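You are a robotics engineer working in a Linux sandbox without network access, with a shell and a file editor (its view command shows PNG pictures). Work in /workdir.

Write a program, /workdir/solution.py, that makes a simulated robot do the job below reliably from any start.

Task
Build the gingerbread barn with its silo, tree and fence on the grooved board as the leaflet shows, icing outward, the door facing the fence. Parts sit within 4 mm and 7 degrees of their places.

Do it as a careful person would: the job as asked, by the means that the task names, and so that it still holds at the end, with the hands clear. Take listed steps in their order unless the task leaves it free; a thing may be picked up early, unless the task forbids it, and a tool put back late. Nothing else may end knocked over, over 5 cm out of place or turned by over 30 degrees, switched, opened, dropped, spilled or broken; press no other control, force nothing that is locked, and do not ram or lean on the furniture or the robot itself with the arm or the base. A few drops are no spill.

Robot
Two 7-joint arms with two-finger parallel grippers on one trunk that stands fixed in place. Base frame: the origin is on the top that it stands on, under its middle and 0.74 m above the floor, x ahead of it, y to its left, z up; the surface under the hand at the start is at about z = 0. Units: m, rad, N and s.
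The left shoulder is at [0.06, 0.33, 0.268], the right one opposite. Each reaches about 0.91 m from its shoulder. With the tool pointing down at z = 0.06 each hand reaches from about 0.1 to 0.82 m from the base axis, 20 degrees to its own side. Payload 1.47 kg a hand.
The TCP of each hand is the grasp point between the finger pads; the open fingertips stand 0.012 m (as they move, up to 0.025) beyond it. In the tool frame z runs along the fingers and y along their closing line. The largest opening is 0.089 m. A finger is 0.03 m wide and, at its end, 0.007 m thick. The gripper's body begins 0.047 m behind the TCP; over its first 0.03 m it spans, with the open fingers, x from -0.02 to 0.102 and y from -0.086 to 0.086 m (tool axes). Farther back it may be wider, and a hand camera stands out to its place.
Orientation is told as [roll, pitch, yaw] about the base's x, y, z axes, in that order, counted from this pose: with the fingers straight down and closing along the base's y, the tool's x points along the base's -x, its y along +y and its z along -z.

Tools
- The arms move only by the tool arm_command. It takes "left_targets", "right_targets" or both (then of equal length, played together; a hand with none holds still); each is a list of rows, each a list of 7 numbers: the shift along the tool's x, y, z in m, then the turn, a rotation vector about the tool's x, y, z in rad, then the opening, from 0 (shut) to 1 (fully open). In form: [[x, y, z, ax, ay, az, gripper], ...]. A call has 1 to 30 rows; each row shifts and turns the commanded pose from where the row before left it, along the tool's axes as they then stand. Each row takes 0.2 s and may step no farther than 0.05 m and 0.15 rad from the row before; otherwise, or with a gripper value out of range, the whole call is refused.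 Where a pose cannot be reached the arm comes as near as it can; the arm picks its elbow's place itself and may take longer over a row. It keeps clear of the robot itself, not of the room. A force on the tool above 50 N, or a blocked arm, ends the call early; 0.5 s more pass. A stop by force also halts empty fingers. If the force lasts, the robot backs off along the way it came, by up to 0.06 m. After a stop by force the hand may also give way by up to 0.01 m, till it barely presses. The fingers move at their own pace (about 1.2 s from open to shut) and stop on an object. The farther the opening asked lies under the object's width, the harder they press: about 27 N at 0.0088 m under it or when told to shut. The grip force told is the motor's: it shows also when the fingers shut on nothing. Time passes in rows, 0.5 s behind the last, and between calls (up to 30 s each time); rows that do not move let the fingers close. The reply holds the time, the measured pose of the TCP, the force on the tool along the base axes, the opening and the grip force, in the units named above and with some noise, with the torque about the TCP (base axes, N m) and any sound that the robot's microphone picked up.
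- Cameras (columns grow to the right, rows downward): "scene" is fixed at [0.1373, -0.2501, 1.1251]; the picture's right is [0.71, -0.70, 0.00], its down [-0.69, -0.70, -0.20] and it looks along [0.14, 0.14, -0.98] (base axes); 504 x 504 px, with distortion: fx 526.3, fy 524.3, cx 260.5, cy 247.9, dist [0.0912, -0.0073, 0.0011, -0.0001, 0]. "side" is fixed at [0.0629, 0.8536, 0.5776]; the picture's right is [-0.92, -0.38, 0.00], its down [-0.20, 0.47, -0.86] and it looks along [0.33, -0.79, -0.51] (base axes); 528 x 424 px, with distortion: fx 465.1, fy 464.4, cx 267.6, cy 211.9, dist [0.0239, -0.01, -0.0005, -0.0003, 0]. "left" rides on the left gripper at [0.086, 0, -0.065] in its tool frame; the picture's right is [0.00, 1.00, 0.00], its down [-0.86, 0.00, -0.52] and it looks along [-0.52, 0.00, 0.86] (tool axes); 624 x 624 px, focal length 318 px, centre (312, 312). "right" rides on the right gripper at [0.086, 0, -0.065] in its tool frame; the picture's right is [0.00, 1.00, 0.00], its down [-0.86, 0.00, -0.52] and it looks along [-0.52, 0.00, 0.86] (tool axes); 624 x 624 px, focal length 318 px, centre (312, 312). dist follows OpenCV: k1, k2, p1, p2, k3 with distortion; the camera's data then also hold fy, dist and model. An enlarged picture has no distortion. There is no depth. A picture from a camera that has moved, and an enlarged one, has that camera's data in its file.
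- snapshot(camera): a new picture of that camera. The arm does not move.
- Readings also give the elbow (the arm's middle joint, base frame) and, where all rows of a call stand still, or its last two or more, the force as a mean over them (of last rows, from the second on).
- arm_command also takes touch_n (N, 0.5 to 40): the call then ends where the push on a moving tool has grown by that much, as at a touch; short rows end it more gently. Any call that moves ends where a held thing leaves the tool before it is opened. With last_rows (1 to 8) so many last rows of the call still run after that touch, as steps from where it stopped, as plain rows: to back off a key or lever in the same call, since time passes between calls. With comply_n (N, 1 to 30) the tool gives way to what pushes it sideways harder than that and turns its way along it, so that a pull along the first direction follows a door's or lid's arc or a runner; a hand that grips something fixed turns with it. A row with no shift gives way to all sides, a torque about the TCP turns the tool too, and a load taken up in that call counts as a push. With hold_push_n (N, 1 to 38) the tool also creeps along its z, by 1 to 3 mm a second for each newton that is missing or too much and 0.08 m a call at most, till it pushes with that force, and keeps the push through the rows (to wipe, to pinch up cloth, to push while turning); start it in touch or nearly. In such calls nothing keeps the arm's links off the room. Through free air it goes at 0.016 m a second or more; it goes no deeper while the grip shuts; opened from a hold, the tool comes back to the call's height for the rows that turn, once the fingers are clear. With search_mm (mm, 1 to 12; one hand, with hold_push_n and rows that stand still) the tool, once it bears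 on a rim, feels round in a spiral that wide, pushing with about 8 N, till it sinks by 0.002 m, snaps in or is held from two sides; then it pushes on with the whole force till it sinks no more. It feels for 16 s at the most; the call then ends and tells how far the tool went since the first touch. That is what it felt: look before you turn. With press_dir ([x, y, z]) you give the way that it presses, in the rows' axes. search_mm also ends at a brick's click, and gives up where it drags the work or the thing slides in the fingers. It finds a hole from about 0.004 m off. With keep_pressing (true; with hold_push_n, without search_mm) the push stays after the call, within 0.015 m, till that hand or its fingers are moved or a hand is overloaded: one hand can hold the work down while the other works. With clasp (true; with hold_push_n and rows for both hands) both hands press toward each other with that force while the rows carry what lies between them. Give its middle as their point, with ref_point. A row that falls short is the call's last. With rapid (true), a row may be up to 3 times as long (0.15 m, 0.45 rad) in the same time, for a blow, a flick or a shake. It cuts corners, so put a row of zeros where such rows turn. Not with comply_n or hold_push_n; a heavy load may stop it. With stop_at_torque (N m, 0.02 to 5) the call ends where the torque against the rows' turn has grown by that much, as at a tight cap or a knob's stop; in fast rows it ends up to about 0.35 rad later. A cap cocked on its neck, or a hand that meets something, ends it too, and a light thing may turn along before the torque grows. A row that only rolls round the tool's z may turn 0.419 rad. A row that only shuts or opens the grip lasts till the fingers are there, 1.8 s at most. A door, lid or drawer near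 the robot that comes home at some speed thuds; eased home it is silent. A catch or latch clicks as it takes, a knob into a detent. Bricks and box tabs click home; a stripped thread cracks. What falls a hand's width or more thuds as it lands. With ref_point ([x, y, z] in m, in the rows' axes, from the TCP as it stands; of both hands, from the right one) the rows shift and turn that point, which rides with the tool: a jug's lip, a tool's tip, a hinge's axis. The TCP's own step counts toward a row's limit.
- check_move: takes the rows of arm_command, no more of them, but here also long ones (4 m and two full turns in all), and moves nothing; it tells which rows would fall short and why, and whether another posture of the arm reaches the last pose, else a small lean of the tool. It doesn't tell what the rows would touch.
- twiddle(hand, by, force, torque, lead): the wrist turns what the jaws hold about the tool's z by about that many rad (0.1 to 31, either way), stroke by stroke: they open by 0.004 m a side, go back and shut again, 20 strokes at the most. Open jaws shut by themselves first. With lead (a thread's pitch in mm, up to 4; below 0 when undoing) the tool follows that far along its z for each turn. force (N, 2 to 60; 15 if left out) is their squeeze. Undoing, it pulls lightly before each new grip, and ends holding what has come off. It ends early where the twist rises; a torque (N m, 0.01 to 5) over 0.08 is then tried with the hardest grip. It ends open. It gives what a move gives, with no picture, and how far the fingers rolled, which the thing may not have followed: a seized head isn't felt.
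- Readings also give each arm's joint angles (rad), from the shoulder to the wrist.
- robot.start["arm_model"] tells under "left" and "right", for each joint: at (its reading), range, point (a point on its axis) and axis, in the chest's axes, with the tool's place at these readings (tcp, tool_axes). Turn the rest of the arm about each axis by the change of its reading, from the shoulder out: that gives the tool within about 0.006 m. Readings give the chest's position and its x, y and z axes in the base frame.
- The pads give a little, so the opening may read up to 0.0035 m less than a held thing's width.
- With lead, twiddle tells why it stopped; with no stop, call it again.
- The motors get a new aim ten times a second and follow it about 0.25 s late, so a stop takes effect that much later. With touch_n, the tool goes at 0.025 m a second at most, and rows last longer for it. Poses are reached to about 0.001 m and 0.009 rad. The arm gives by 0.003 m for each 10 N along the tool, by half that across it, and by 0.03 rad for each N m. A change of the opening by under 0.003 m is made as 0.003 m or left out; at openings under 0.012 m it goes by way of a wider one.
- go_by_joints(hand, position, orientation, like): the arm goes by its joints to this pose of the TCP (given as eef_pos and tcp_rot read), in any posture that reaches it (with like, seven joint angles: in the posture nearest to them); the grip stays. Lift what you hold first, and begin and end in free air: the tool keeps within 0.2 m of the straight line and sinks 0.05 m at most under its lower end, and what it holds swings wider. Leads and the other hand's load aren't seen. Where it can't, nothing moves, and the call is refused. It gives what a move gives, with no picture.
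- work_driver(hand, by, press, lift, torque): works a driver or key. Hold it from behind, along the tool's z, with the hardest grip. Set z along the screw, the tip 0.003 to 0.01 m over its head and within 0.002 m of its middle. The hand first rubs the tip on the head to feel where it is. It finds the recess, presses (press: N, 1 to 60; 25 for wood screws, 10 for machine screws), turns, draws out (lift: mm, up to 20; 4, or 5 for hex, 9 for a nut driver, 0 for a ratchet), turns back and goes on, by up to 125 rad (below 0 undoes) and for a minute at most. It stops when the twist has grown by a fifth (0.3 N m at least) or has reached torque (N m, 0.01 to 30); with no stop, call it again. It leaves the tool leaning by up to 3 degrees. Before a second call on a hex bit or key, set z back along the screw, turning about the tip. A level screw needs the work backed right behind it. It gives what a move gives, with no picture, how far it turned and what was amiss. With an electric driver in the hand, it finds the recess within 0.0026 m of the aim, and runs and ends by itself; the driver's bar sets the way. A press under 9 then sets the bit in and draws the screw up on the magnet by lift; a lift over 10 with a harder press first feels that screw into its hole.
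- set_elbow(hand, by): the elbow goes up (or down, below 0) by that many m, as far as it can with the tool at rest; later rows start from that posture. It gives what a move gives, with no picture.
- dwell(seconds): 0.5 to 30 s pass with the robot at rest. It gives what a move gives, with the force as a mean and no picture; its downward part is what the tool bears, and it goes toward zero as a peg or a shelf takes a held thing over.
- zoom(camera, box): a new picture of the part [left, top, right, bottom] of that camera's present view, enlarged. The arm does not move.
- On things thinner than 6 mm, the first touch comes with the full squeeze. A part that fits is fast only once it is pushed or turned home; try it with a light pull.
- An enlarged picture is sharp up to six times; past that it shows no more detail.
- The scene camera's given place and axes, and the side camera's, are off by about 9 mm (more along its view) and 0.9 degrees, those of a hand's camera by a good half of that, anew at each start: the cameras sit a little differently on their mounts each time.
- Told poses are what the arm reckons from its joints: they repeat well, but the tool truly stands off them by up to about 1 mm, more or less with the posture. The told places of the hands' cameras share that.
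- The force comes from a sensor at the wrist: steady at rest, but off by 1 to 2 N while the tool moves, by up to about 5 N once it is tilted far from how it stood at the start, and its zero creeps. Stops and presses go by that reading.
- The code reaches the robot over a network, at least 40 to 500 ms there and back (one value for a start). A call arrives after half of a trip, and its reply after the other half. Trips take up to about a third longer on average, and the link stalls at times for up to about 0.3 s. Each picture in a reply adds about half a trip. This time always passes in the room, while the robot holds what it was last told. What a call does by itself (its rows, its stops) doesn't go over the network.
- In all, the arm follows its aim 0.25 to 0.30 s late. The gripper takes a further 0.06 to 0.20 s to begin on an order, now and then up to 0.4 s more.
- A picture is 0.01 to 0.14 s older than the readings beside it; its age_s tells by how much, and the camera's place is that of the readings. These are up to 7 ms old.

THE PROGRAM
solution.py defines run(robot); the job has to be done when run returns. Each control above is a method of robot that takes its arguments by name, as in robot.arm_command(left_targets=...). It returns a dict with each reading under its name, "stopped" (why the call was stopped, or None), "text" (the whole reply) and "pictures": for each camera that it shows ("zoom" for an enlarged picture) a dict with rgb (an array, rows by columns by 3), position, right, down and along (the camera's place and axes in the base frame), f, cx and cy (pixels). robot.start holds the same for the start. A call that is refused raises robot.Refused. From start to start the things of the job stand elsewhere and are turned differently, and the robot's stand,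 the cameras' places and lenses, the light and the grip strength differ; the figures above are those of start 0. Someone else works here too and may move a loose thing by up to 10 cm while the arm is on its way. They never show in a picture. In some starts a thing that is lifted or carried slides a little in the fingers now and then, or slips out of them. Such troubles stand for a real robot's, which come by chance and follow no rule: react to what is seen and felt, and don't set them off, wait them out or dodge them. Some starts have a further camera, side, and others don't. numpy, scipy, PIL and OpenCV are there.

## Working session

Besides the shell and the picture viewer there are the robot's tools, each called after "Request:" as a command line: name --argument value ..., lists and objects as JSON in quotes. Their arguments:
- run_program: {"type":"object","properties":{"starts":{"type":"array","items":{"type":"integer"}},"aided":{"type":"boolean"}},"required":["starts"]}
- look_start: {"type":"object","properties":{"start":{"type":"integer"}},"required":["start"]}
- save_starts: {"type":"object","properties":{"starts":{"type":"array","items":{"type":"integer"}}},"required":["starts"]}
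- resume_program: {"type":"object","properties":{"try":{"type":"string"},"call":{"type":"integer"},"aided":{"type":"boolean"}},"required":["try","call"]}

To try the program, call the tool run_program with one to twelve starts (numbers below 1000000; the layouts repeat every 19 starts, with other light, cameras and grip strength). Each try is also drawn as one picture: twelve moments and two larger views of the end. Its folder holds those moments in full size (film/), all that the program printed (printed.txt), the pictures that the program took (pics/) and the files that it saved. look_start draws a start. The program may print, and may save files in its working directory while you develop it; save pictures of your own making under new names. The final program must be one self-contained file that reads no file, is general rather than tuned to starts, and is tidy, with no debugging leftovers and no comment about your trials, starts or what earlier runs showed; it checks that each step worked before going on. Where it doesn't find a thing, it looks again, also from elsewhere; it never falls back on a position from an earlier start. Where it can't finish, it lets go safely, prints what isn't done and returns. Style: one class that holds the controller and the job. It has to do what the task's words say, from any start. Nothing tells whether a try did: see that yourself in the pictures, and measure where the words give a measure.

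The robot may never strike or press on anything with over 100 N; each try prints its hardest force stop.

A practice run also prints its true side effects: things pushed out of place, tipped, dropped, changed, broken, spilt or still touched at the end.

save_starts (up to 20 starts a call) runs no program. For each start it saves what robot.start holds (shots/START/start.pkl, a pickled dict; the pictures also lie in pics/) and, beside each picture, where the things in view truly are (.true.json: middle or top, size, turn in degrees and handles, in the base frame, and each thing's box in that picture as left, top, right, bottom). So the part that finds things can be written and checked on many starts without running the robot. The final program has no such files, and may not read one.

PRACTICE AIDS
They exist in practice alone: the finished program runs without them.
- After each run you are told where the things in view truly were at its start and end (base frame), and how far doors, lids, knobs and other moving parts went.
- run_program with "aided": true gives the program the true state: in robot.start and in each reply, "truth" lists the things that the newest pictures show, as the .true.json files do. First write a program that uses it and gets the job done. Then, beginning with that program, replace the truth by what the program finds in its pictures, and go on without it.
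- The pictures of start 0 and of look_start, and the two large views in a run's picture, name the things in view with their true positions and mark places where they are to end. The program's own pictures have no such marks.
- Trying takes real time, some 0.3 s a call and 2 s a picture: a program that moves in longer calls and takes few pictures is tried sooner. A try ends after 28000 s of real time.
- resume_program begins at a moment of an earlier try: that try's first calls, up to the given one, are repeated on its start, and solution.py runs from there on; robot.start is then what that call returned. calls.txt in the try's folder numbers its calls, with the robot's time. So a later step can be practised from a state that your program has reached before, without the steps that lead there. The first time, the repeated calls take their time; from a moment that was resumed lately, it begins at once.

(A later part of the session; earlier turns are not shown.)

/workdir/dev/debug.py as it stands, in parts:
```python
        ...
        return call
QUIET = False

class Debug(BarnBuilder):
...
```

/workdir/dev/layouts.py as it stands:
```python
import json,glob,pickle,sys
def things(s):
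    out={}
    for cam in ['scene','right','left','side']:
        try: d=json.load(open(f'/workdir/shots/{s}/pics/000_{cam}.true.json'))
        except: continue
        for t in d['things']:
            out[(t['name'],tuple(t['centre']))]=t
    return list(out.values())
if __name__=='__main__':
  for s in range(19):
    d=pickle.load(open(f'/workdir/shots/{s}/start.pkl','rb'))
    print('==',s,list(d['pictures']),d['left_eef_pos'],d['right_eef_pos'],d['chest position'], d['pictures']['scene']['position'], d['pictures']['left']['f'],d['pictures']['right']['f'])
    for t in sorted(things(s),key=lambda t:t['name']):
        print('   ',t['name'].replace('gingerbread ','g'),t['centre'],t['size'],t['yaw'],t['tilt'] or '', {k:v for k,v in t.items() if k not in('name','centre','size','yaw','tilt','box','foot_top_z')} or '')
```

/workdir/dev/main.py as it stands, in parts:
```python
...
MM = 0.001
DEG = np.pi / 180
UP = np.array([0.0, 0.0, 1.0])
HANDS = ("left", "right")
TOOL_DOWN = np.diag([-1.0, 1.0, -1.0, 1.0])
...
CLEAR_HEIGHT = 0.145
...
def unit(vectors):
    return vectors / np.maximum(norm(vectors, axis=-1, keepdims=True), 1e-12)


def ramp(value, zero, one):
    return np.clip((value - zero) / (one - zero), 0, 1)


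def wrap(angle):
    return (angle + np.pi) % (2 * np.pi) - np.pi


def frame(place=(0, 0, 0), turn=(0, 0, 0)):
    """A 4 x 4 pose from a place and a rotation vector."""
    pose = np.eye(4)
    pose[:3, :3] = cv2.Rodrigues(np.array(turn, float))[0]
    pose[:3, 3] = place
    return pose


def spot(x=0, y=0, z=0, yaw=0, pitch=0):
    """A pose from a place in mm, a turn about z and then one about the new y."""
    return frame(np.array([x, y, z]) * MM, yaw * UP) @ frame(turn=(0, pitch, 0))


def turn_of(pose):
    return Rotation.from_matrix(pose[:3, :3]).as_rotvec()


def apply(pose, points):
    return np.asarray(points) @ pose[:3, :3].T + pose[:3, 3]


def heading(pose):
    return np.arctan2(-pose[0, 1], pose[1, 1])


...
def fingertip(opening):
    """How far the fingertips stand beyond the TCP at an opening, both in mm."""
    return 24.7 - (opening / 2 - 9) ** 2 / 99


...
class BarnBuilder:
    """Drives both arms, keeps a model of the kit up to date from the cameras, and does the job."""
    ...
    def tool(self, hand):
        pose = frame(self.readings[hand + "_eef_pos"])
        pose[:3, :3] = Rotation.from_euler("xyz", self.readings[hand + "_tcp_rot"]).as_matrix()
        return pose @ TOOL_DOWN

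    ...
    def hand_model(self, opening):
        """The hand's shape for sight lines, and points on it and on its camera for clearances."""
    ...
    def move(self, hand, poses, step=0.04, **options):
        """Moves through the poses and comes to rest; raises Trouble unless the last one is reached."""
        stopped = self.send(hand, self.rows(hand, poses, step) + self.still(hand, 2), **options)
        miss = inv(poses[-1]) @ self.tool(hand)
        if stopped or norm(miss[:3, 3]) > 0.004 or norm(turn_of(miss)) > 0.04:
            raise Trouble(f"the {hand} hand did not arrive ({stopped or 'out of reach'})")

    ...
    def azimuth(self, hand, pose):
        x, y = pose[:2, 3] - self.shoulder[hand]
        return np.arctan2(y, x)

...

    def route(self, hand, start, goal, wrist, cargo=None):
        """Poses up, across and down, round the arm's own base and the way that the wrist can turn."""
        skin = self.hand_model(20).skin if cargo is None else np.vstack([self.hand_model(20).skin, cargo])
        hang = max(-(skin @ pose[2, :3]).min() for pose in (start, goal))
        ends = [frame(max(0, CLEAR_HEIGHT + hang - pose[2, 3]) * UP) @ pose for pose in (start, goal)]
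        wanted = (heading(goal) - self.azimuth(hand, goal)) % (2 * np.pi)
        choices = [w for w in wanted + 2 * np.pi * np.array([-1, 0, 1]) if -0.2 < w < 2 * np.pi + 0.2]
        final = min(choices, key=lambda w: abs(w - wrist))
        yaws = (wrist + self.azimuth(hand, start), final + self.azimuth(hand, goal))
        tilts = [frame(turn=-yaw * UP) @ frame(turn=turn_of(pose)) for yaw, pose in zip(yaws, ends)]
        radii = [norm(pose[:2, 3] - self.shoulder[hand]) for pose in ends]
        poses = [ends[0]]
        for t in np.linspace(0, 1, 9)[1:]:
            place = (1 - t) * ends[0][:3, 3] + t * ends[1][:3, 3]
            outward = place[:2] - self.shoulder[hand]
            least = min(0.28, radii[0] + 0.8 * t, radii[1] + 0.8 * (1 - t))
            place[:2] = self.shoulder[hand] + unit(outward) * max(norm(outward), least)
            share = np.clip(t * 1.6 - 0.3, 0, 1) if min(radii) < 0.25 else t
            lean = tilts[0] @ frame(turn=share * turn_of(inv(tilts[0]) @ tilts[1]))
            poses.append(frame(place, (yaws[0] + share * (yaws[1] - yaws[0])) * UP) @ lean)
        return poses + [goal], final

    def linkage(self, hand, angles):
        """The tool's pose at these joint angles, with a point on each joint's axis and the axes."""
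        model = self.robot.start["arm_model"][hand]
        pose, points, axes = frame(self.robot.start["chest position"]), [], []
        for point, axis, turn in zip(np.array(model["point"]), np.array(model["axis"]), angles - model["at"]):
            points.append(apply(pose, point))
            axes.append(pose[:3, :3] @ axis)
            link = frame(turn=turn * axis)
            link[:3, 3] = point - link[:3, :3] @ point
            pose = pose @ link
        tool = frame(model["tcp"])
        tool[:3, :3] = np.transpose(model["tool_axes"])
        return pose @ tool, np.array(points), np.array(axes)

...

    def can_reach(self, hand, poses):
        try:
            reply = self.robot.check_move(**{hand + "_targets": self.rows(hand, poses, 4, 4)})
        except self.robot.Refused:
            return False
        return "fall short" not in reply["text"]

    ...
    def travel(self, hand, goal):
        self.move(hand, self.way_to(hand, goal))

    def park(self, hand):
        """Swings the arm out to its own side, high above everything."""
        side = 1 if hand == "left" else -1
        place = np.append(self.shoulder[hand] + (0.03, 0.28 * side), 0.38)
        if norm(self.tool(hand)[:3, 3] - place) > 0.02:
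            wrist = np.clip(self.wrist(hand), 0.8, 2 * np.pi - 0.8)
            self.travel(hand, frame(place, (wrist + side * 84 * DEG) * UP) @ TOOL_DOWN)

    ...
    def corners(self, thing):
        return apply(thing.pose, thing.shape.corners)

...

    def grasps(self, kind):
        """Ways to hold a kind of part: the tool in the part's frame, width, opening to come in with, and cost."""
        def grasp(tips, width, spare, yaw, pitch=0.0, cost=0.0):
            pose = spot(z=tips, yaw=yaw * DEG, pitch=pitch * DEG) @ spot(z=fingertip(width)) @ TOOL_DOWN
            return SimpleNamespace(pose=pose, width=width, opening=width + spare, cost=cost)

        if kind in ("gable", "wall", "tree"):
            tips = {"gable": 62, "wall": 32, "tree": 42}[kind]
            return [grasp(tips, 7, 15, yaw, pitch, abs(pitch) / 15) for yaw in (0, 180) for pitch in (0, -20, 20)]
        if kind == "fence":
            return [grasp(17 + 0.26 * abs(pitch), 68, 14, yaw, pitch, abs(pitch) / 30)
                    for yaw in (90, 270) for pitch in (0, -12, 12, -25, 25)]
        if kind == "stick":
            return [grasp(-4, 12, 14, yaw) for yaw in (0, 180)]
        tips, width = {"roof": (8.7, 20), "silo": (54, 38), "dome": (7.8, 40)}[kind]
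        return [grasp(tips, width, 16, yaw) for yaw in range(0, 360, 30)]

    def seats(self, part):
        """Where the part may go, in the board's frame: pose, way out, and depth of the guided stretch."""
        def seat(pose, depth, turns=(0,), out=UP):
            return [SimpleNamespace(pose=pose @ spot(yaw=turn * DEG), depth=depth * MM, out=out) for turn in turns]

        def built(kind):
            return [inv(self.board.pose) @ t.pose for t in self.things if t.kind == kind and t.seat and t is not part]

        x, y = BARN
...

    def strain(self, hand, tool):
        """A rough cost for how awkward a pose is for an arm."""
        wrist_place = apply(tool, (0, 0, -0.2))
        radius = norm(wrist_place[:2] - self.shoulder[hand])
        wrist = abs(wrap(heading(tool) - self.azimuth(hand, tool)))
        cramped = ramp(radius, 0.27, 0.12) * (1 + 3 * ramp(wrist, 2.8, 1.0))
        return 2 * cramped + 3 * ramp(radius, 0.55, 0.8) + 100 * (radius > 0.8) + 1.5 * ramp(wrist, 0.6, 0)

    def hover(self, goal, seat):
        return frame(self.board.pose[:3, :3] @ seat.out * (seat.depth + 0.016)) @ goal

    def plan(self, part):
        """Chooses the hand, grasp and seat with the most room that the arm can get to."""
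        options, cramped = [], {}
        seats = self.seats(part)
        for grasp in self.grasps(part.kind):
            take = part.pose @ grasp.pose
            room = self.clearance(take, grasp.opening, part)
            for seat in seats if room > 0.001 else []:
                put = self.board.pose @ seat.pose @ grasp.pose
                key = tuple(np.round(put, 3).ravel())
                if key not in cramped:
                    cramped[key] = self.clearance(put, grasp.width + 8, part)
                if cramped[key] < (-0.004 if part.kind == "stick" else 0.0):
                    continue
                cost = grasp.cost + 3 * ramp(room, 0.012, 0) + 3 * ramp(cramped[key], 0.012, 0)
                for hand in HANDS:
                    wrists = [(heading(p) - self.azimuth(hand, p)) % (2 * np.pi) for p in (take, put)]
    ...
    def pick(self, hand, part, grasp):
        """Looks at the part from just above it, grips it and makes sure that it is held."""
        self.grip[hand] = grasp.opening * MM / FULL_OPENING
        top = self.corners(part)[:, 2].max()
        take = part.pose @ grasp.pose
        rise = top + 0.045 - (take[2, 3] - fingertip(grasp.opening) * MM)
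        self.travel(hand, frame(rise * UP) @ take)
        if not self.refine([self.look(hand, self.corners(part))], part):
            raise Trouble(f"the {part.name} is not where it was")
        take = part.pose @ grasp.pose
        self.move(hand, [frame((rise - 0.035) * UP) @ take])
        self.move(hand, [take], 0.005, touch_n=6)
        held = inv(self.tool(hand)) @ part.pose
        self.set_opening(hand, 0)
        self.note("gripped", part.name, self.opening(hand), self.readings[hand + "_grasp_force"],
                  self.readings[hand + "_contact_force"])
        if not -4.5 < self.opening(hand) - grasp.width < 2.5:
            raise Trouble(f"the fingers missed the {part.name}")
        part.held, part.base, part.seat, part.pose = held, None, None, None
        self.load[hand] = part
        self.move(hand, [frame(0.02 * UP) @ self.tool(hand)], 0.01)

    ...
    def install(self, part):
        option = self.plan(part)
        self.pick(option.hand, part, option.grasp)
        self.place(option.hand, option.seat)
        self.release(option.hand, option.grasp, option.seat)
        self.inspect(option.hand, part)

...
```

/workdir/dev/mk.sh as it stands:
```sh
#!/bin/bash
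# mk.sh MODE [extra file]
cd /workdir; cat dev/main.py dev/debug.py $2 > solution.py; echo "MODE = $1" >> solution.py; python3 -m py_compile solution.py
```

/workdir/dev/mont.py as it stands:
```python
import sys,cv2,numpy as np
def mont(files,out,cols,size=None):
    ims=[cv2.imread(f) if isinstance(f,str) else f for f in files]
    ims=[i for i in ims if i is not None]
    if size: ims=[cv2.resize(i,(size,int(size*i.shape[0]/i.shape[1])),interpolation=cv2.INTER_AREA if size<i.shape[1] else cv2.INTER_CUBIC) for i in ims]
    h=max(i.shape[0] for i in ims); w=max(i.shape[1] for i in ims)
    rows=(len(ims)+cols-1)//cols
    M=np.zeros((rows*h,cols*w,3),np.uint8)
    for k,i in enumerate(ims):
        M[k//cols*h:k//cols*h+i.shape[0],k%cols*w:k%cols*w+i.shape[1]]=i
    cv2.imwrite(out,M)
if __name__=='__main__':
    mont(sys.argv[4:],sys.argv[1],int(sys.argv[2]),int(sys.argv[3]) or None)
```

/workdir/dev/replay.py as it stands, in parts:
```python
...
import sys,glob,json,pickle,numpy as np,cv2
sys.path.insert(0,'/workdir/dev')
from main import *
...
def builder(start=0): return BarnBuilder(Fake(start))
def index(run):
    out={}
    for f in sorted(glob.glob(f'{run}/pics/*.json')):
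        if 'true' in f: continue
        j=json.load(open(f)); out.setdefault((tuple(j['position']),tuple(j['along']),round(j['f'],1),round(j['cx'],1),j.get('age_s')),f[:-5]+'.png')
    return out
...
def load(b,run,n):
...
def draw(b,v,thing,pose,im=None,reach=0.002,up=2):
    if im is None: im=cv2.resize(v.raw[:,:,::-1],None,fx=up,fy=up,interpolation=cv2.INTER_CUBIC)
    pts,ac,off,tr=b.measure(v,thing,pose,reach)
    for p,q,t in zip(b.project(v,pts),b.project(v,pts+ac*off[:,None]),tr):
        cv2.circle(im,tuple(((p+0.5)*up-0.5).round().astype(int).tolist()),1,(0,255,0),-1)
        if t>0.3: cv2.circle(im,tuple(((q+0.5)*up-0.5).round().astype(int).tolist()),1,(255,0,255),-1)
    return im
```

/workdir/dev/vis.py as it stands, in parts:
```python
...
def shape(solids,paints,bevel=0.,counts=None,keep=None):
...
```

```bash
cd /workdir; cat runs/012_start0/printed.txt | sed 's/  */ /g' | cut -c1-260
```

```text
0.05 0.2 0 ['every row is in reach']
0.05 0.15 0 ['every row is in reach']
0.05 0.12 0 ['every row is in reach']
0.05 0.09 0 ["obot's body; short by 0.025 m and 0.0 rad; no clear posture reaches the last pose from here; it does with the tool turned by [-0.367, 0.367, 0.0] rad about the base axes)"]
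0.05 0.05 0 ["left hand would fall short: row 2 (row 2: the arm would meet the robot's body; short by 0.064 m and 0.0 rad; no clear posture reaches the last pose from here)"]
0.05 0.0 0.14 ['every row is in reach']
0.05 0 0.1 ["bot's body; short by 0.029 m and 0.0 rad; no clear posture reaches the last pose from here; it does with the tool turned by [-0.367, -0.367, 0.0] rad about the base axes)"]
0.05 0 0.06 ["e robot's body; short by 0.087 m and 0.0 rad; no clear posture reaches the last pose from here; it does with the tool turned by [0.0, 0.262, 0.0] rad about the base axes)"]
0.05 -0.06 0.1 ["left hand would fall short: row 2 (row 2: the arm would meet the robot's body; short by 0.088 m and 0.0 rad; another posture of the arm reaches the last pose)"]
0.05 -0.06 0.0 ["left hand would fall short: row 2 (row 2: the arm would meet the robot's body; short by 0.171 m and 0.0 rad; no clear posture reaches the last pose from here)"]
0.25 0.2 0 ['every row is in reach']
0.25 0.15 0 ['every row is in reach']
0.25 0.12 0 ['every row is in reach']
0.25 0.09 0 ['every row is in reach']
0.25 0.05 0 ['every row is in reach']
0.25 0.0 0.14 ['every row is in reach']
0.25 0 0.1 ['every row is in reach']
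0.25 0 0.06 ['every row is in reach']
0.25 -0.06 0.1 [" robot's body; short by 0.036 m and 0.0 rad; no clear posture reaches the last pose from here; it does with the tool turned by [0.0, -0.524, 0.0] rad about the base axes)"]
0.25 -0.06 0.0 ["left hand would fall short: row 2 (row 2: the arm would meet the robot's body; short by 0.108 m and 0.0 rad; no clear posture reaches the last pose from here)"]
0.45 0.2 0 ['every row is in reach']
0.45 0.15 0 ['every row is in reach']
0.45 0.12 0 ['every row is in reach']
0.45 0.09 0 ['every row is in reach']
0.45 0.05 0 ['every row is in reach']
0.45 0.0 0.14 ['every row is in reach']
0.45 0 0.1 ['every row is in reach']
0.45 0 0.06 ['every row is in reach']
0.45 -0.06 0.1 ['every row is in reach']
0.45 -0.06 0.0 ["left hand would fall short: row 2 (row 2: the arm would meet the robot's body; short by 0.059 m and 0.0 rad; no clear posture reaches the last pose from here)"]
at change 12.9 [0.3094, 0.3299, 0.2793] [0.0, -0.002, 2.002] [-0.014, -0.813, 0.01, 2.553, 0.007, 1.403, -1.147] [-0.1169, 0.3269, 0.507]
ik [ 0.63 -0.3 -0.49 2.16 2.99 -1.25 2.21]
gbj 18.4 [0.3096, 0.3299, 0.2803] [0.001, 0.004, 2.0] [0.59, -0.297, -0.461, 2.161, 3.007, -1.25, 2.189] [0.039, 0.3719, 0.5622]
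["left hand would fall short: row 1, 2 (row 1: the arm would meet the robot's body; short by 0.105 m and 0.489 rad; another posture of the arm reaches the last pose)"]
 [5 arm_command] left hand out of reach, approached as far as the arm can: row 7 (row 7: the arm would meet the robot's body; short by 0.026 m and 0.122 rad)
the left hand did not arrive (out of reach)
trouble 20.5 [0.1852, 0.2473, 0.22] [0.0, -0.007, 1.232] [0.829, -0.59, -0.138, 2.59, 3.051, -1.14, 1.983] [-0.0161, 0.423, 0.54]
gbj 25.1 [0.3103, 0.3297, 0.2798] [0.004, 0.004, 2.0] [0.016, -0.81, -0.014, 2.55, -0.005, 1.403, -1.133] [-0.116, 0.333, 0.5081]
at change 29.7 [0.3093, 0.3297, 0.2797] [-0.001, 0.009, -2.082] [-0.518, -0.892, 0.363, 2.546, 0.276, 1.452, 0.744] [-0.102, 0.216, 0.4901]
ik [-0.63 -0.3 0.49 2.16 -2.99 -1.25 -2.29]
gbj 37.3 [0.3101, 0.3296, 0.2801] [0.0, -0.004, -2.086] [-0.545, -0.284, 0.424, 2.157, -3.016, -1.251, -2.26] [0.0401, 0.2931, 0.563]
["left hand would fall short: row 1 (row 1: the arm would meet the robot's body; short by 0.069 m and 0.332 rad; no clear posture reaches the last pose from here; it does with the tool turned by [0.262, -0.052, 0.0] rad about the base axes)"]
 [10 arm_command] left hand out of reach, approached as far as the arm can: row 8 (row 8: the arm would meet the robot's body; short by 0.016 m and 0.07 rad)
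the left hand did not arrive (out of reach)
trouble 39.9 [0.1565, 0.2284, 0.2058] [-0.002, 0.005, -3.018] [0.075, -0.714, 0.407, 2.667, -2.859, -1.157, -2.742] [-0.097, 0.321, 0.521]
gbj 45.9 [0.3099, 0.3301, 0.2802] [0.0, 0.0, -2.084] [-0.019, -0.813, 0.012, 2.552, 0.01, 1.403, 1.047] [-0.1168, 0.3262, 0.507]
```

```bash
cd /workdir; python3 dev/mont.py /tmp/m.png 3 528 shots/{0,1,8,10,11,14,17,12,13}/pics/000_side.png; python3 dev/layouts.py | grep "==\|bowl\|leaflet\|pan" | cut -c1-90 | awk '/==/{printf "\n%s:",$2} !/==/{printf " %s",$0}' | sed 's/  */ /g' | cut -c1-250
```

```text
0: gleaflet [0.614, 0.113, 0.133] [0.42, 0.193, 0.265] -96.0 mixing bowl [0.585, -0.45, 0.058] [0.246, 0.24, 0.116] -90.0 
1: gleaflet [0.585, 0.146, 0.133] [0.42, 0.193, 0.265] -92.0 
2: gleaflet [0.508, -0.23, 0.133] [0.42, 0.193, 0.265] -91.0 
3: gleaflet [0.589, 0.08, 0.133] [0.42, 0.193, 0.265] -92.0 
4: gleaflet [0.609, 0.198, 0.133] [0.42, 0.193, 0.265] -97.0 mixing bowl [0.585, -0.3, 0.058] [0.246, 0.24, 0.116] -90.0 
5: gleaflet [0.639, 0.054, 0.133] [0.42, 0.193, 0.265] -89.0 
6: gleaflet [0.626, 0.125, 0.133] [0.42, 0.193, 0.265] -88.0 mixing bowl [0.585, -0.35, 0.058] [0.246, 0.24, 0.116] -90.0 
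7: gleaflet [0.628, 0.024, 0.133] [0.42, 0.193, 0.265] -92.0 mixing bowl [0.585, -0.45, 0.058] [0.246, 0.24, 0.116] -90.0 
8: enamel dough pan [0.585, 0.65, 0.038] [0.244, 0.238, 0.076] -90.0 gleaflet [0.63, 0.153, 0.133] [0.42, 0.193, 0.265] -92.0 
9: gleaflet [0.567, 0.247, 0.133] [0.42, 0.193, 0.265] -94.0 mixing bowl [0.585, -0.35, 0.058] [0.246, 0.24, 0.116] -90.0 
10: gleaflet [0.629, 0.049, 0.133] [0.42, 0.193, 0.265] -90.0 mixing bowl [0.585, -0.45, 0.058] [0.246, 0.24, 0.116] -90.0 
11: gleaflet [0.573, 0.185, 0.133] [0.42, 0.193, 0.265] -88.0 mixing bowl [0.535, -0.35, 0.058] [0.246, 0.24, 0.116] -90.0 
12: gleaflet [0.628, 0.203, 0.133] [0.42, 0.193, 0.265] -92.0 
13: enamel dough pan [0.585, 0.7, 0.038] [0.244, 0.238, 0.076] -90.0 gleaflet [0.629, 0.19, 0.133] [0.42, 0.193, 0.265] -88.0 
14: gleaflet [0.554, 0.271, 0.133] [0.42, 0.193, 0.265] -96.0 mixing bowl [0.535, -0.3, 0.058] [0.246, 0.24, 0.116] -90.0 
15: gleaflet [0.608, 0.193, 0.133] [0.42, 0.193, 0.265] -95.0 
16: gleaflet [0.62, 0.127, 0.133] [0.42, 0.193, 0.265] -85.0 mixing bowl [0.585, -0.45, 0.058] [0.246, 0.24, 0.116] -90.0 
17: gleaflet [0.602, 0.057, 0.133] [0.42, 0.193, 0.265] -86.0 mixing bowl [0.585, -0.4, 0.058] [0.246, 0.24, 0.116] -90.0 
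18: gleaflet [0.576, 0.124, 0.133] [0.42, 0.193, 0.265] -88.0 mixing bowl [0.585, -0.35, 0.058] [0.246, 0.24, 0.116] -90.0 
```

View /tmp/m.png

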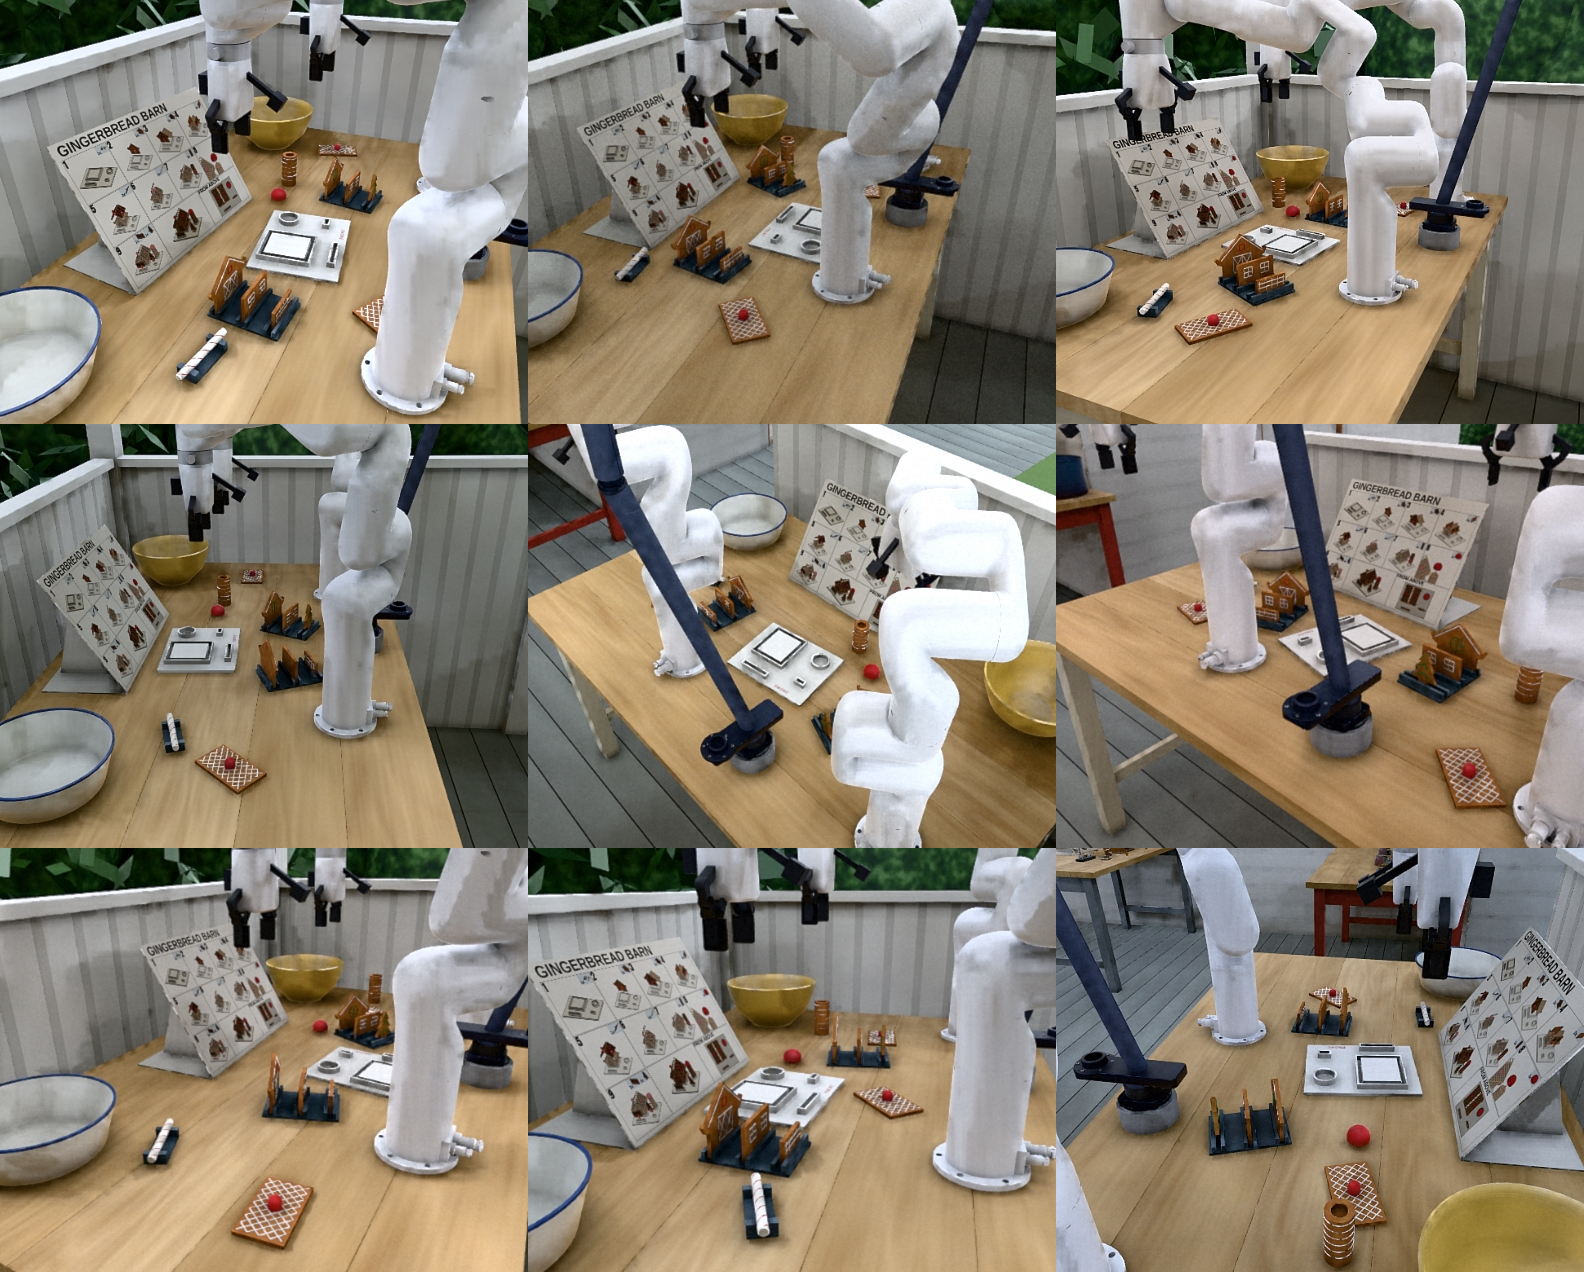

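```bash
cd /workdir; python3 - <<'E'
import pickle,numpy as np,cv2
np.set_printoptions(precision=3,suppress=True)
def ray(s,cam,uv):
    p=pickle.load(open(f'shots/{s}/start.pkl','rb'))['pictures'][cam]
    K=np.array([[p['f'],0,p['cx']],[0,p.get('fy',p['f']),p['cy']],[0,0,1]])
    x,y=cv2.undistortPoints(np.array([[uv]],float),K,np.array(p.get('dist',[0]*5),float))[0,0]
    d=x*np.array(p['right'])+y*np.array(p['down'])+np.array(p['along'])
    return np.array(p['position']),d
# points on the top inner edge of the right railing
for s,uvs in ((10,[(130,35),(300,35),(500,35)]),(8,[(250,75),(480,95)]),(17,[(300,50),(350,45)]),(12,[(240,58),(400,58)])):
    for uv in uvs:
        o,d=ray(s,'side',uv)
        print(s,[o+d*(y-o[1])/d[1] for y in (-0.6,-0.7,-0.8)])
# foot of right wall on the floor z=-0.74
for s,uv in ((10,(500,305)),(1,(500,330)),(8,(500,335))):
    o,d=ray(s,'side',uv); print('foot',s,o+d*(-0.74-o[2])/d[2])
# far table edge
for s,uv in ((10,(300,141)),(1,(420,148)),(8,(430,195)),(0,(340,132))):
    o,d=ray(s,'side',uv); print('edge',s,o+d*(-o[2])/d[2])
for s,uv in ((1,(150,80)),(8,(240,160)),(10,(170,135))):
    o,d=ray(s,'side',uv); print('bowl',s,o+d*(0.08-o[2])/d[2])
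E
```

```text
10 [array([ 0.735, -0.6  ,  0.37 ]), array([ 0.766, -0.7  ,  0.354]), array([ 0.798, -0.8  ,  0.338])]
10 [array([ 0.178, -0.6  ,  0.377]), array([ 0.18 , -0.7  ,  0.361]), array([ 0.182, -0.8  ,  0.346])]
10 [array([-0.445, -0.6  ,  0.382]), array([-0.476, -0.7  ,  0.367]), array([-0.507, -0.8  ,  0.352])]
8 [array([ 0.663, -0.6  ,  0.334]), array([ 0.712, -0.7  ,  0.325]), array([ 0.761, -0.8  ,  0.316])]
8 [array([-0.143, -0.6  ,  0.297]), array([-0.136, -0.7  ,  0.287]), array([-0.128, -0.8  ,  0.276])]
17 [array([ 0.693, -0.6  ,  0.27 ]), array([ 0.739, -0.7  ,  0.26 ]), array([ 0.786, -0.8  ,  0.25 ])]
17 [array([ 0.513, -0.6  ,  0.293]), array([ 0.548, -0.7  ,  0.285]), array([ 0.583, -0.8  ,  0.276])]
12 [array([ 0.667, -0.6  ,  0.302]), array([ 0.701, -0.7  ,  0.297]), array([ 0.734, -0.8  ,  0.293])]
12 [array([ 0.182, -0.6  ,  0.307]), array([ 0.185, -0.7  ,  0.302]), array([ 0.188, -0.8  ,  0.298])]
foot 10 [-0.688 -0.759 -0.74 ]
foot 1 [-0.407 -0.686 -0.74 ]
foot 8 [-0.3   -1.016 -0.74 ]
edge 10 [ 0.17  -0.659  0.   ]
edge 1 [-0.033 -0.56   0.   ]
edge 8 [-0.043 -0.44   0.   ]
edge 0 [ 0.415 -0.64   0.   ]
bowl 1 [ 1.074 -0.726  0.08 ]
bowl 8 [ 0.565 -0.321  0.08 ]
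bowl 10 [ 0.591 -0.453  0.08 ]
```

```bash
cd /workdir
python3 - <<'E'
s=open('dev/main.py').read()
a=s.index('    def linkage(self'); b=s.index('    def can_reach(self')
open('dev/kin2.txt','w').write(s[a:b])
s=s[:a]+s[b:]
a=s.index('    def route(self'); b=s.index('    def can_reach(self')
s=s[:a]+'''    def raised(self, pose, cargo=None):
        """The pose lifted clear of the kit: upward, or back along the tool where it leans away from a near base."""
        skin = self.hand_model(20).skin if cargo is None else np.vstack([self.hand_model(20).skin, cargo])
        rise = max(0, CLEAR_HEIGHT - apply(pose, skin)[:, 2].min())
        outward = min((pose[:2, 3] - base for base in self.shoulder.values()), key=norm)
        leans_away = norm(outward) < 0.24 and pose[:2, 2] @ unit(outward) < -0.15
        return frame(rise * (pose[:3, 2] / pose[2, 2] if leans_away else UP)) @ pose

    def route(self, hand, start, goal, wrist, cargo=None):
        """Poses up, across and down, round the arm's own base and the way that the wrist can turn."""
        ends = [self.raised(pose, cargo) for pose in (start, goal)]
        wanted = (heading(goal) - self.azimuth(hand, ends[1])) % (2 * np.pi)
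        choices = [w for w in wanted + 2 * np.pi * np.array([-1, 0, 1]) if -0.2 < w < 2 * np.pi + 0.2]
        final = min(choices, key=lambda w: abs(w - wrist))
        first = wrist + wrap(self.azimuth(hand, start) - self.azimuth(hand, ends[0]))
        yaws = (first + self.azimuth(hand, ends[0]), final + self.azimuth(hand, ends[1]))
        tilts = [frame(turn=-yaw * UP) @ frame(turn=turn_of(pose)) for yaw, pose in zip(yaws, ends)]
        radii = [norm(pose[:2, 3] - self.shoulder[hand]) for pose in ends]
        heights = [pose[2, 3] for pose in ends]
        poses = [ends[0]]
        for t in np.linspace(0, 1, 9)[1:]:
            outward = (1 - t) * ends[0][:2, 3] + t * ends[1][:2, 3] - self.shoulder[hand]
            least = min(0.28, radii[0] + 0.8 * t, radii[1] + 0.8 * (1 - t))
            climb = min(1, 2 * t) if heights[1] > heights[0] else max(0, 2 * t - 1)
            place = np.append(self.shoulder[hand] + unit(outward) * max(norm(outward), least),
                              (1 - climb) * heights[0] + climb * heights[1])
            share = np.clip(t * 1.6 - 0.3, 0, 1) if min(radii) < 0.25 else t
            lean = tilts[0] @ frame(turn=share * turn_of(inv(tilts[0]) @ tilts[1]))
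            poses.append(frame(place, (yaws[0] + share * (yaws[1] - yaws[0])) * UP) @ lean)
        return poses + [goal], final

'''+s[b:]
s=s.replace("(0.03, 0.28 * side), 0.38)","(0.04, 0.35 * side), 0.5)")
a=s.index('    def grasps(self'); b=s.index('    def seats(self')
s=s[:a]+'''    def grasps(self, kind):
        """Ways to hold a kind of part: the tool in the part's frame, width, opening to come in with, and cost."""
        all_round = range(0, 360, 30)
        tips, width, spare, yaws, leans = {
            "gable": (62, 7, 15, (0, 180), (20,)),
            "wall": (32, 7, 15, (0, 180), (20,)),
            "tree": (42, 7, 15, (0, 180), (20,)),
            "fence": (17, 68, 14, (90, 270), (12, 25)),
            "roof": (8.7, 20, 16, all_round, (15, 28)),
            "stick": (-4, 12, 14, (0, 180), ()),
            "silo": (54, 38, 16, all_round, (15, 30)),
            "dome": (7.8, 40, 16, all_round, (15, 28)),
        }[kind]
        return [SimpleNamespace(width=width, opening=width + spare, cost=abs(lean) / 15,
                                pose=spot(z=tips + 0.1 * abs(lean), yaw=yaw * DEG, pitch=lean * DEG)
                                @ spot(-9.5 * np.sign(lean), z=fingertip(width)) @ TOOL_DOWN)
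                for yaw in yaws for lean in (0, *leans, *np.negative(leans))]

'''+s[b:]
a=s.index('    def strain(self'); b=s.index('    def hover(self')
s=s[:a]+'''    def strain(self, hand, tool):
        """A rough cost for how awkward a pose is for an arm."""
        wrist_place = apply(tool, (0, 0, -0.247))[:2]
        radius = norm(wrist_place - self.shoulder[hand])
        other = norm(wrist_place - self.shoulder[HANDS[1 - HANDS.index(hand)]])
        turn = abs(wrap(heading(tool) - self.azimuth(hand, tool)))
        return (3 * ramp(radius, 0.26, 0.2) + 3 * ramp(radius, 0.55, 0.8) + 2 * ramp(other, 0.24, 0.14)
                + 1.5 * ramp(turn, 0.6, 0) + 100 * (not 0.19 < radius < 0.82))

'''+s[b:]
s=s.replace('''        top = self.corners(part)[:, 2].max()
        take = part.pose @ grasp.pose
        rise = top + 0.045 - (take[2, 3] - fingertip(grasp.opening) * MM)
        self.travel(hand, frame(rise * UP) @ take)
''','''        take = part.pose @ grasp.pose
        back = fingertip(grasp.opening) + 45 - apply(inv(grasp.pose), part.shape.corners)[:, 2].min() / MM
        self.travel(hand, take @ spot(z=-back))
''')
s=s.replace('''        self.move(hand, [frame((rise - 0.035) * UP) @ take])
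''','''        self.move(hand, [take @ spot(z=35 - back)])
''')
open('dev/main.py','w').write(s)

s=open('dev/debug.py').read()
s=s.replace("QUIET = False","QUIET = False")
s=s.replace('''[:330])''','''[:170])''')
s+='''

class Resumed(Aided):
    """Goes on from a state that an earlier run saved at the start of an install."""
    def __init__(self, robot):
        state = pickle.load(open(RESUME, "rb"))
        now = robot.start; robot.start = state.pop("start")
        super().__init__(robot)
        self.__dict__.update(state); self.readings.update(now)
    def survey(self): pass
    def calibrate(self, hand): pass


def _install(self, part, inner=BarnBuilder.install):
    if part.seat: return
    state = {k: v for k, v in self.__dict__.items() if k not in ("robot", "hand_shapes")}
    state["start"] = self.robot.start
    pickle.dump(state, open(f"state{self.robot.n:04d}_{part.name.replace(' ', '_')}.pkl", "wb"))
    inner(self, part)
Debug.install = _install
'''
open('dev/debug.py','w').write(s)
E
dev/mk.sh Aided
```

```text
(no output)
```

Request:
run_program --starts '[0]' --aided true

```text
start 0: the program ran to its end; ended at 264 s after 147 calls; force stops 0; side effects: gb roof0 broken; picture: runs/013_start0/film.png
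truly, at the start (base frame, m): grooved cake board middle [0.315, 0.054, 0.01], turned -83.0 degrees; door gable middle [0.377, 0.279, 0.055], turned -94.0 degrees; window gable middle [0.317, -0.193, 0.055], turned -96.0 degrees; gingerbread wall middle [0.325, 0.282, 0.034], turned -94.0 degrees; gingerbread roof middle [0.103, 0.193, 0.012], turned -34.0 degrees; gingerbread wall middle [0.265, -0.187, 0.034], turned -96.0 degrees; gingerbread roof middle [0.378, -0.464, 0.012], turned -71.0 degrees; peppermint stick middle [0.353, 0.419, 0.02], turned 170.0 degrees; gingerbread silo middle [0.439, -0.202, 0.043], turned -44.0 degrees; candy dome middle [0.434, -0.113, 0.015], turned -171.0 degrees; gingerbread tree middle [0.214, -0.181, 0.044], turned -96.0 degrees; gingerbread fence middle [0.274, 0.286, 0.025], turned -94.0 degrees; gingerbread leaflet middle [0.614, 0.113, 0.133], turned -96.0 degrees; biscuit rest middle [0.265, -0.187, 0.009], turned -96.0 degrees; biscuit rest middle [0.325, 0.282, 0.009], turned -94.0 degrees; mixing bowl middle [0.585, -0.45, 0.058], turned -90.0 degrees
truly, at the end (base frame, m): grooved cake board middle [0.315, 0.054, 0.01], turned -83.0 degrees; door gable middle [0.285, 0.089, 0.057], turned -83.0 degrees; window gable middle [0.382, 0.1, 0.057], turned 97.0 degrees; gingerbread wall middle [0.328, 0.136, 0.036], turned -173.0 degrees; gingerbread roof middle [0.329, 0.017, 0.053], turned -31.0 degrees; gingerbread wall middle [0.339, 0.057, 0.036], turned 7.0 degrees; gingerbread roof middle [0.378, -0.464, 0.012], turned -71.0 degrees; peppermint stick middle [0.353, 0.419, 0.02], turned 170.0 degrees; gingerbread silo middle [0.439, -0.202, 0.043], turned -44.0 degrees; candy dome middle [0.434, -0.113,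 0.015], turned -171.0 degrees; gingerbread tree middle [0.214, -0.181, 0.044], turned -96.0 degrees; gingerbread fence middle [0.274, 0.286, 0.025], turned -94.0 degrees; mixing bowl middle [0.585, -0.45, 0.058], turned -90.0 degrees; biscuit rest middle [0.265, -0.187, 0.009], turned -96.0 degrees
0.8852 [-4.13 -0.17  1.36] [ 10.6  -27.84  -5.46]
      truth-in-hand [ 0.78  0.43 -0.56] yaw -0.0 tilt 0 open 6.1
[113 t=198.9] refine board 0.8471 [0.79 0.57 0.32] [-0.33  3.51 -0.59]
[115 t=201.8] above [0.8  0.08 0.07] [ 0.7   5.56 -0.43]
[117 t=212.4] lowered wall True -0.0005342 [0.2, -0.1, -0.2] [0.04, 0.02, 0.0] [ 0.06 -0.2  -0.53]
[121 t=216.6] refine board 0.5818 [-0.13 -0.59  0.1 ] [ 0.15 -0.4  -0.94]
[121 t=216.6] inspect wall 0.9344 [ 0.02 -0.43 -0.11] [ 8.93  2.6  -4.9 ]
[123 t=223.8] plan roof right 0 2.545 [ 9.4  12.13]
[126 t=233.6] refine roof 1 [ 0.51 -0.45 -0.17] [0.01 0.23 4.84]
[130 t=239.5] gripped roof 17.1 26.5 [0.7, -0.7, 0.7]
      truth-in-hand [ 1.07  0.42 -1.36] yaw -0.6 tilt 40 open 16.7
[133 t=244.9] in hand roof 0.4135 [-2.66 -0.77  2.8 ] [ 26.31 -72.7  -12.07]
      truth-in-hand [ 1.07  0.42 -1.36] yaw -0.6 tilt 40 open 16.7
[134 t=244.9] refine board 0.8947 [-0.16 -0.5  -0.17] [0.3  0.19 0.66]
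[136 t=247.8] above [-0.12  0.6  -0.01] [ 2.11 -0.21  4.17]
[137 t=251.9] lowered roof True 0.002351 [0.5, -0.9, 1.4] [-0.08, -0.01, 0.05] [ 0.11 -2.29  1.15]
[141 t=256.0] refine board 0.6011 [ 0.51  0.27 -0.23] [-0.22 -0.79 -6.69]
[141 t=256.0] inspect roof 0.01449 [-0.33 -0.01 -0.18] [ 0.22 -0.17 -8.34]
   [142 check_move] right hand would fall short: row 16, 17, 18, 19, 20, 21 (row 16: joint 1, 6 at its end (1 is at the shoulder); short by 0.019 m and 0.087 rad; another posture of the arm 
[143 t=256.0] plan roof right 1 2.442 [ 9.51 11.76]
[145 t=261.3] refine roof 0.9822 [ 0.03 -0.23 -0.14] [-0.16  0.54 -0.93]
Traceback (most recent call last):
  File "solution.py", line 839, in run
    (cls or MODE)(spy).build()
    ~~~~~~~~~~~~~~~~~~~~~~~~^^
  File "solution.py", line 766, in build
    self.install(part)
    ~~~~~~~~~~~~^^^^^^
  File "solution.py", line 861, in _install
    inner(self, part)
    ~~~~~^^^^^^^^^^^^
  File "solution.py", line 755, in install
    self.pick(option.hand, part, option.grasp)
    ~~~~~~~~~^^^^^^^^^^^^^^^^^^^^^^^^^^^^^^^^^
  File "solution.py", line 673, in pick
    self.move(hand, [take], 0.005, touch_n=6)
    ~~~~~~~~~^^^^^^^^^^^^^^^^^^^^^^^^^^^^^^^^
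  File "solution.py", line 264, in move
    raise Trouble(f"the {hand} hand did not arrive ({stopped or 'out of reach'})")
<run_path>.Trouble: the right hand did not arrive (stopped in row 3 (right hand): the force on the tool changed by as much as was asked; the commanded pose now lies on the row's line, as far along as the tool got)
cpu 6.033490427
```

```bash
cd /workdir; cat runs/013_start0/printed.txt | sed 's/  */ /g' | cut -c1-200 | grep -v "refine board\|above" 
```

```text
['board', 'dome', 'door gable', 'fence', 'rack', 'rack', 'roof', 'roof', 'silo', 'stick', 'tree', 'wall', 'wall', 'window gable']
[22 t=35.1] calibrated left 6 0.9352 [ 0. -0.24 0.6 0.01 -0. 6.64 4.11 1.65 9.99 -8.68 3.86 8.5 ]
 [37 check_move] right hand would fall short: row 9 (row 9: the arm is stretched; short by 0.016 m and 0.07 rad; no clear posture reaches the last pose from here; it does with the tool tu
[43 t=67.1] calibrated right 6 0.9078 [ 0.22 0.17 -0.3 0.01 -0.01 -0.54 -0.4 -5.94 1.39 -10.7 -7.92 -12.31]
[44 t=67.1] plan window gable right 0 0.4401 [24.84 49.72]
[46 t=72.4] refine window gable 0.9632 [-0.16 -0.01 0.01] [-0.13 -1.33 -7.07]
[50 t=79.1] gripped window gable 5.7 25.8 [0.5, -0.2, 0.2]
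 truth-in-hand [-0.49 0.04 0.02] yaw -0.0 tilt 1 open 5.7
[54 t=89.9] in hand window gable 0.5 [-0.83 -0.5 0.6 ] [-3.11 -8.25 -1.05]
 truth-in-hand [-0.49 0.04 0.02] yaw -0.0 tilt 1 open 5.7
[58 t=98.1] lowered window gable True 0.0004663 [0.7, -0.9, 0.5] [0.11, 0.11, 0.01] [0. 0.19 0.47]
[62 t=102.2] inspect window gable 0.7238 [-0.26 -1.24 -0.07] [-14.73 2.13 11.39]
[65 t=110.5] plan door gable left 0 0.1281 [24.58 30.78]
[68 t=121.6] refine door gable 0.9419 [0.13 0.02 0.04] [ 0.13 -0.48 3.19]
[72 t=128.3] gripped door gable 6.1 25.6 [0.3, 0.0, 0.4]
 truth-in-hand [0.62 0.06 0.24] yaw 0.0 tilt 0 open 6.1
[75 t=133.7] in hand door gable 0.6706 [-0.47 0.02 0.61] [ 7.01 -6.04 2.99]
 truth-in-hand [0.62 0.06 0.24] yaw 0.0 tilt 0 open 6.1
[79 t=142.4] lowered door gable True -6.053e-05 [0.2, -0.2, 0.3] [0.06, 0.01, 0.0] [ 0.38 0.41 -0.06]
[83 t=146.3] inspect door gable 0.978 [ 0.42 -0.11 -0.61] [-2.92 -4.09 2.6 ]
[84 t=146.3] plan wall left 0 0.139 [19.73 19.06]
[86 t=149.6] refine wall 0.9932 [0.11 0.39 0.02] [-0.15 -1.27 1. ]
[90 t=156.1] gripped wall 6.1 25.9 [0.1, -0.3, 0.1]
 truth-in-hand [-0.53 0.13 0.07] yaw 0.0 tilt 0 open 6.1
[93 t=162.9] in hand wall 0.8429 [-4.1 -0.29 -0.58] [ 3.21 -30.1 2.68]
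 truth-in-hand [-0.53 0.13 0.07] yaw 0.0 tilt 0 open 6.1
[98 t=176.5] lowered wall True -2.613e-05 [0.2, -0.1, 0.4] [0.04, 0.02, 0.01] [ 0.2 -0.02 -0.03]
[102 t=180.6] inspect wall 0.9194 [ 0. -0.07 -0.09] [ 0.73 1.22 -7.04]
[103 t=180.6] plan wall left 0 0.5484 [10.93 18.85]
[105 t=186.0] refine wall 1 [0.45 0.47 0.09] [ 0.01 -0.15 -6.23]
[109 t=192.1] gripped wall 6.1 25.7 [0.4, 0.2, 0.2]
 truth-in-hand [-0.22 0.31 0.44] yaw -0.0 tilt 0 open 6.1
[112 t=198.9] in hand wall 0.8852 [-4.13 -0.17 1.36] [ 10.6 -27.84 -5.46]
 truth-in-hand [ 0.78 0.43 -0.56] yaw -0.0 tilt 0 open 6.1
[117 t=212.4] lowered wall True -0.0005342 [0.2, -0.1, -0.2] [0.04, 0.02, 0.0] [ 0.06 -0.2 -0.53]
[121 t=216.6] inspect wall 0.9344 [ 0.02 -0.43 -0.11] [ 8.93 2.6 -4.9 ]
[123 t=223.8] plan roof right 0 2.545 [ 9.4 12.13]
[126 t=233.6] refine roof 1 [ 0.51 -0.45 -0.17] [0.01 0.23 4.84]
[130 t=239.5] gripped roof 17.1 26.5 [0.7, -0.7, 0.7]
 truth-in-hand [ 1.07 0.42 -1.36] yaw -0.6 tilt 40 open 16.7
[133 t=244.9] in hand roof 0.4135 [-2.66 -0.77 2.8 ] [ 26.31 -72.7 -12.07]
 truth-in-hand [ 1.07 0.42 -1.36] yaw -0.6 tilt 40 open 16.7
[137 t=251.9] lowered roof True 0.002351 [0.5, -0.9, 1.4] [-0.08, -0.01, 0.05] [ 0.11 -2.29 1.15]
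[141 t=256.0] inspect roof 0.01449 [-0.33 -0.01 -0.18] [ 0.22 -0.17 -8.34]
 [142 check_move] right hand would fall short: row 16, 17, 18, 19, 20, 21 (row 16: joint 1, 6 at its end (1 is at the shoulder); short by 0.019 m and 0.087 rad; another posture of the arm 
[143 t=256.0] plan roof right 1 2.442 [ 9.51 11.76]
[145 t=261.3] refine roof 0.9822 [ 0.03 -0.23 -0.14] [-0.16 0.54 -0.93]
Traceback (most recent call last):
 File "solution.py", line 839, in run
 (cls or MODE)(spy).build()
 ~~~~~~~~~~~~~~~~~~~~~~~~^^
 File "solution.py", line 766, in build
 self.install(part)
 ~~~~~~~~~~~~^^^^^^
 File "solution.py", line 861, in _install
 inner(self, part)
 ~~~~~^^^^^^^^^^^^
 File "solution.py", line 755, in install
 self.pick(option.hand, part, option.grasp)
 ~~~~~~~~~^^^^^^^^^^^^^^^^^^^^^^^^^^^^^^^^^
 File "solution.py", line 673, in pick
 self.move(hand, [take], 0.005, touch_n=6)
 ~~~~~~~~~^^^^^^^^^^^^^^^^^^^^^^^^^^^^^^^^
 File "solution.py", line 264, in move
 raise Trouble(f"the {hand} hand did not arrive ({stopped or 'out of reach'})")
<run_path>.Trouble: the right hand did not arrive (stopped in row 3 (right hand): the force on the tool changed by as much as was asked; the commanded pose now lies on the row's line, as far along as 
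cpu 6.033490427
```

```bash
cd /workdir; cat > dev/show.py <<'E'
import sys; sys.path.insert(0,'/workdir/dev')
from replay import *
from mont import mont
run=sys.argv[1]; b=builder(); ims=[]
overlay='-n' not in sys.argv
for n in [int(a) for a in sys.argv[2:] if a!='-n']:
    v=load(b,run,n); im=cv2.resize(v.raw[:,:,::-1],None,fx=1.25,fy=1.25,interpolation=cv2.INTER_CUBIC)
    for t in b.things:
        P=t.pose
        if any(b.things[i] is t for i in (v.d['load'] or [])): P=v.tool@t.held
        if P is not None and overlay: draw(b,v,t,P,im,up=1.25)
    cv2.putText(im,str(n),(5,25),0,0.8,(255,255,0),2); ims.append(im)
mont(ims,'/tmp/m.png',2 if len(ims)<=4 else 3,None if len(ims)<=4 else 560)
E
python3 dev/show.py runs/013_start0 126 133 134 141
```

```text
(no output)
```

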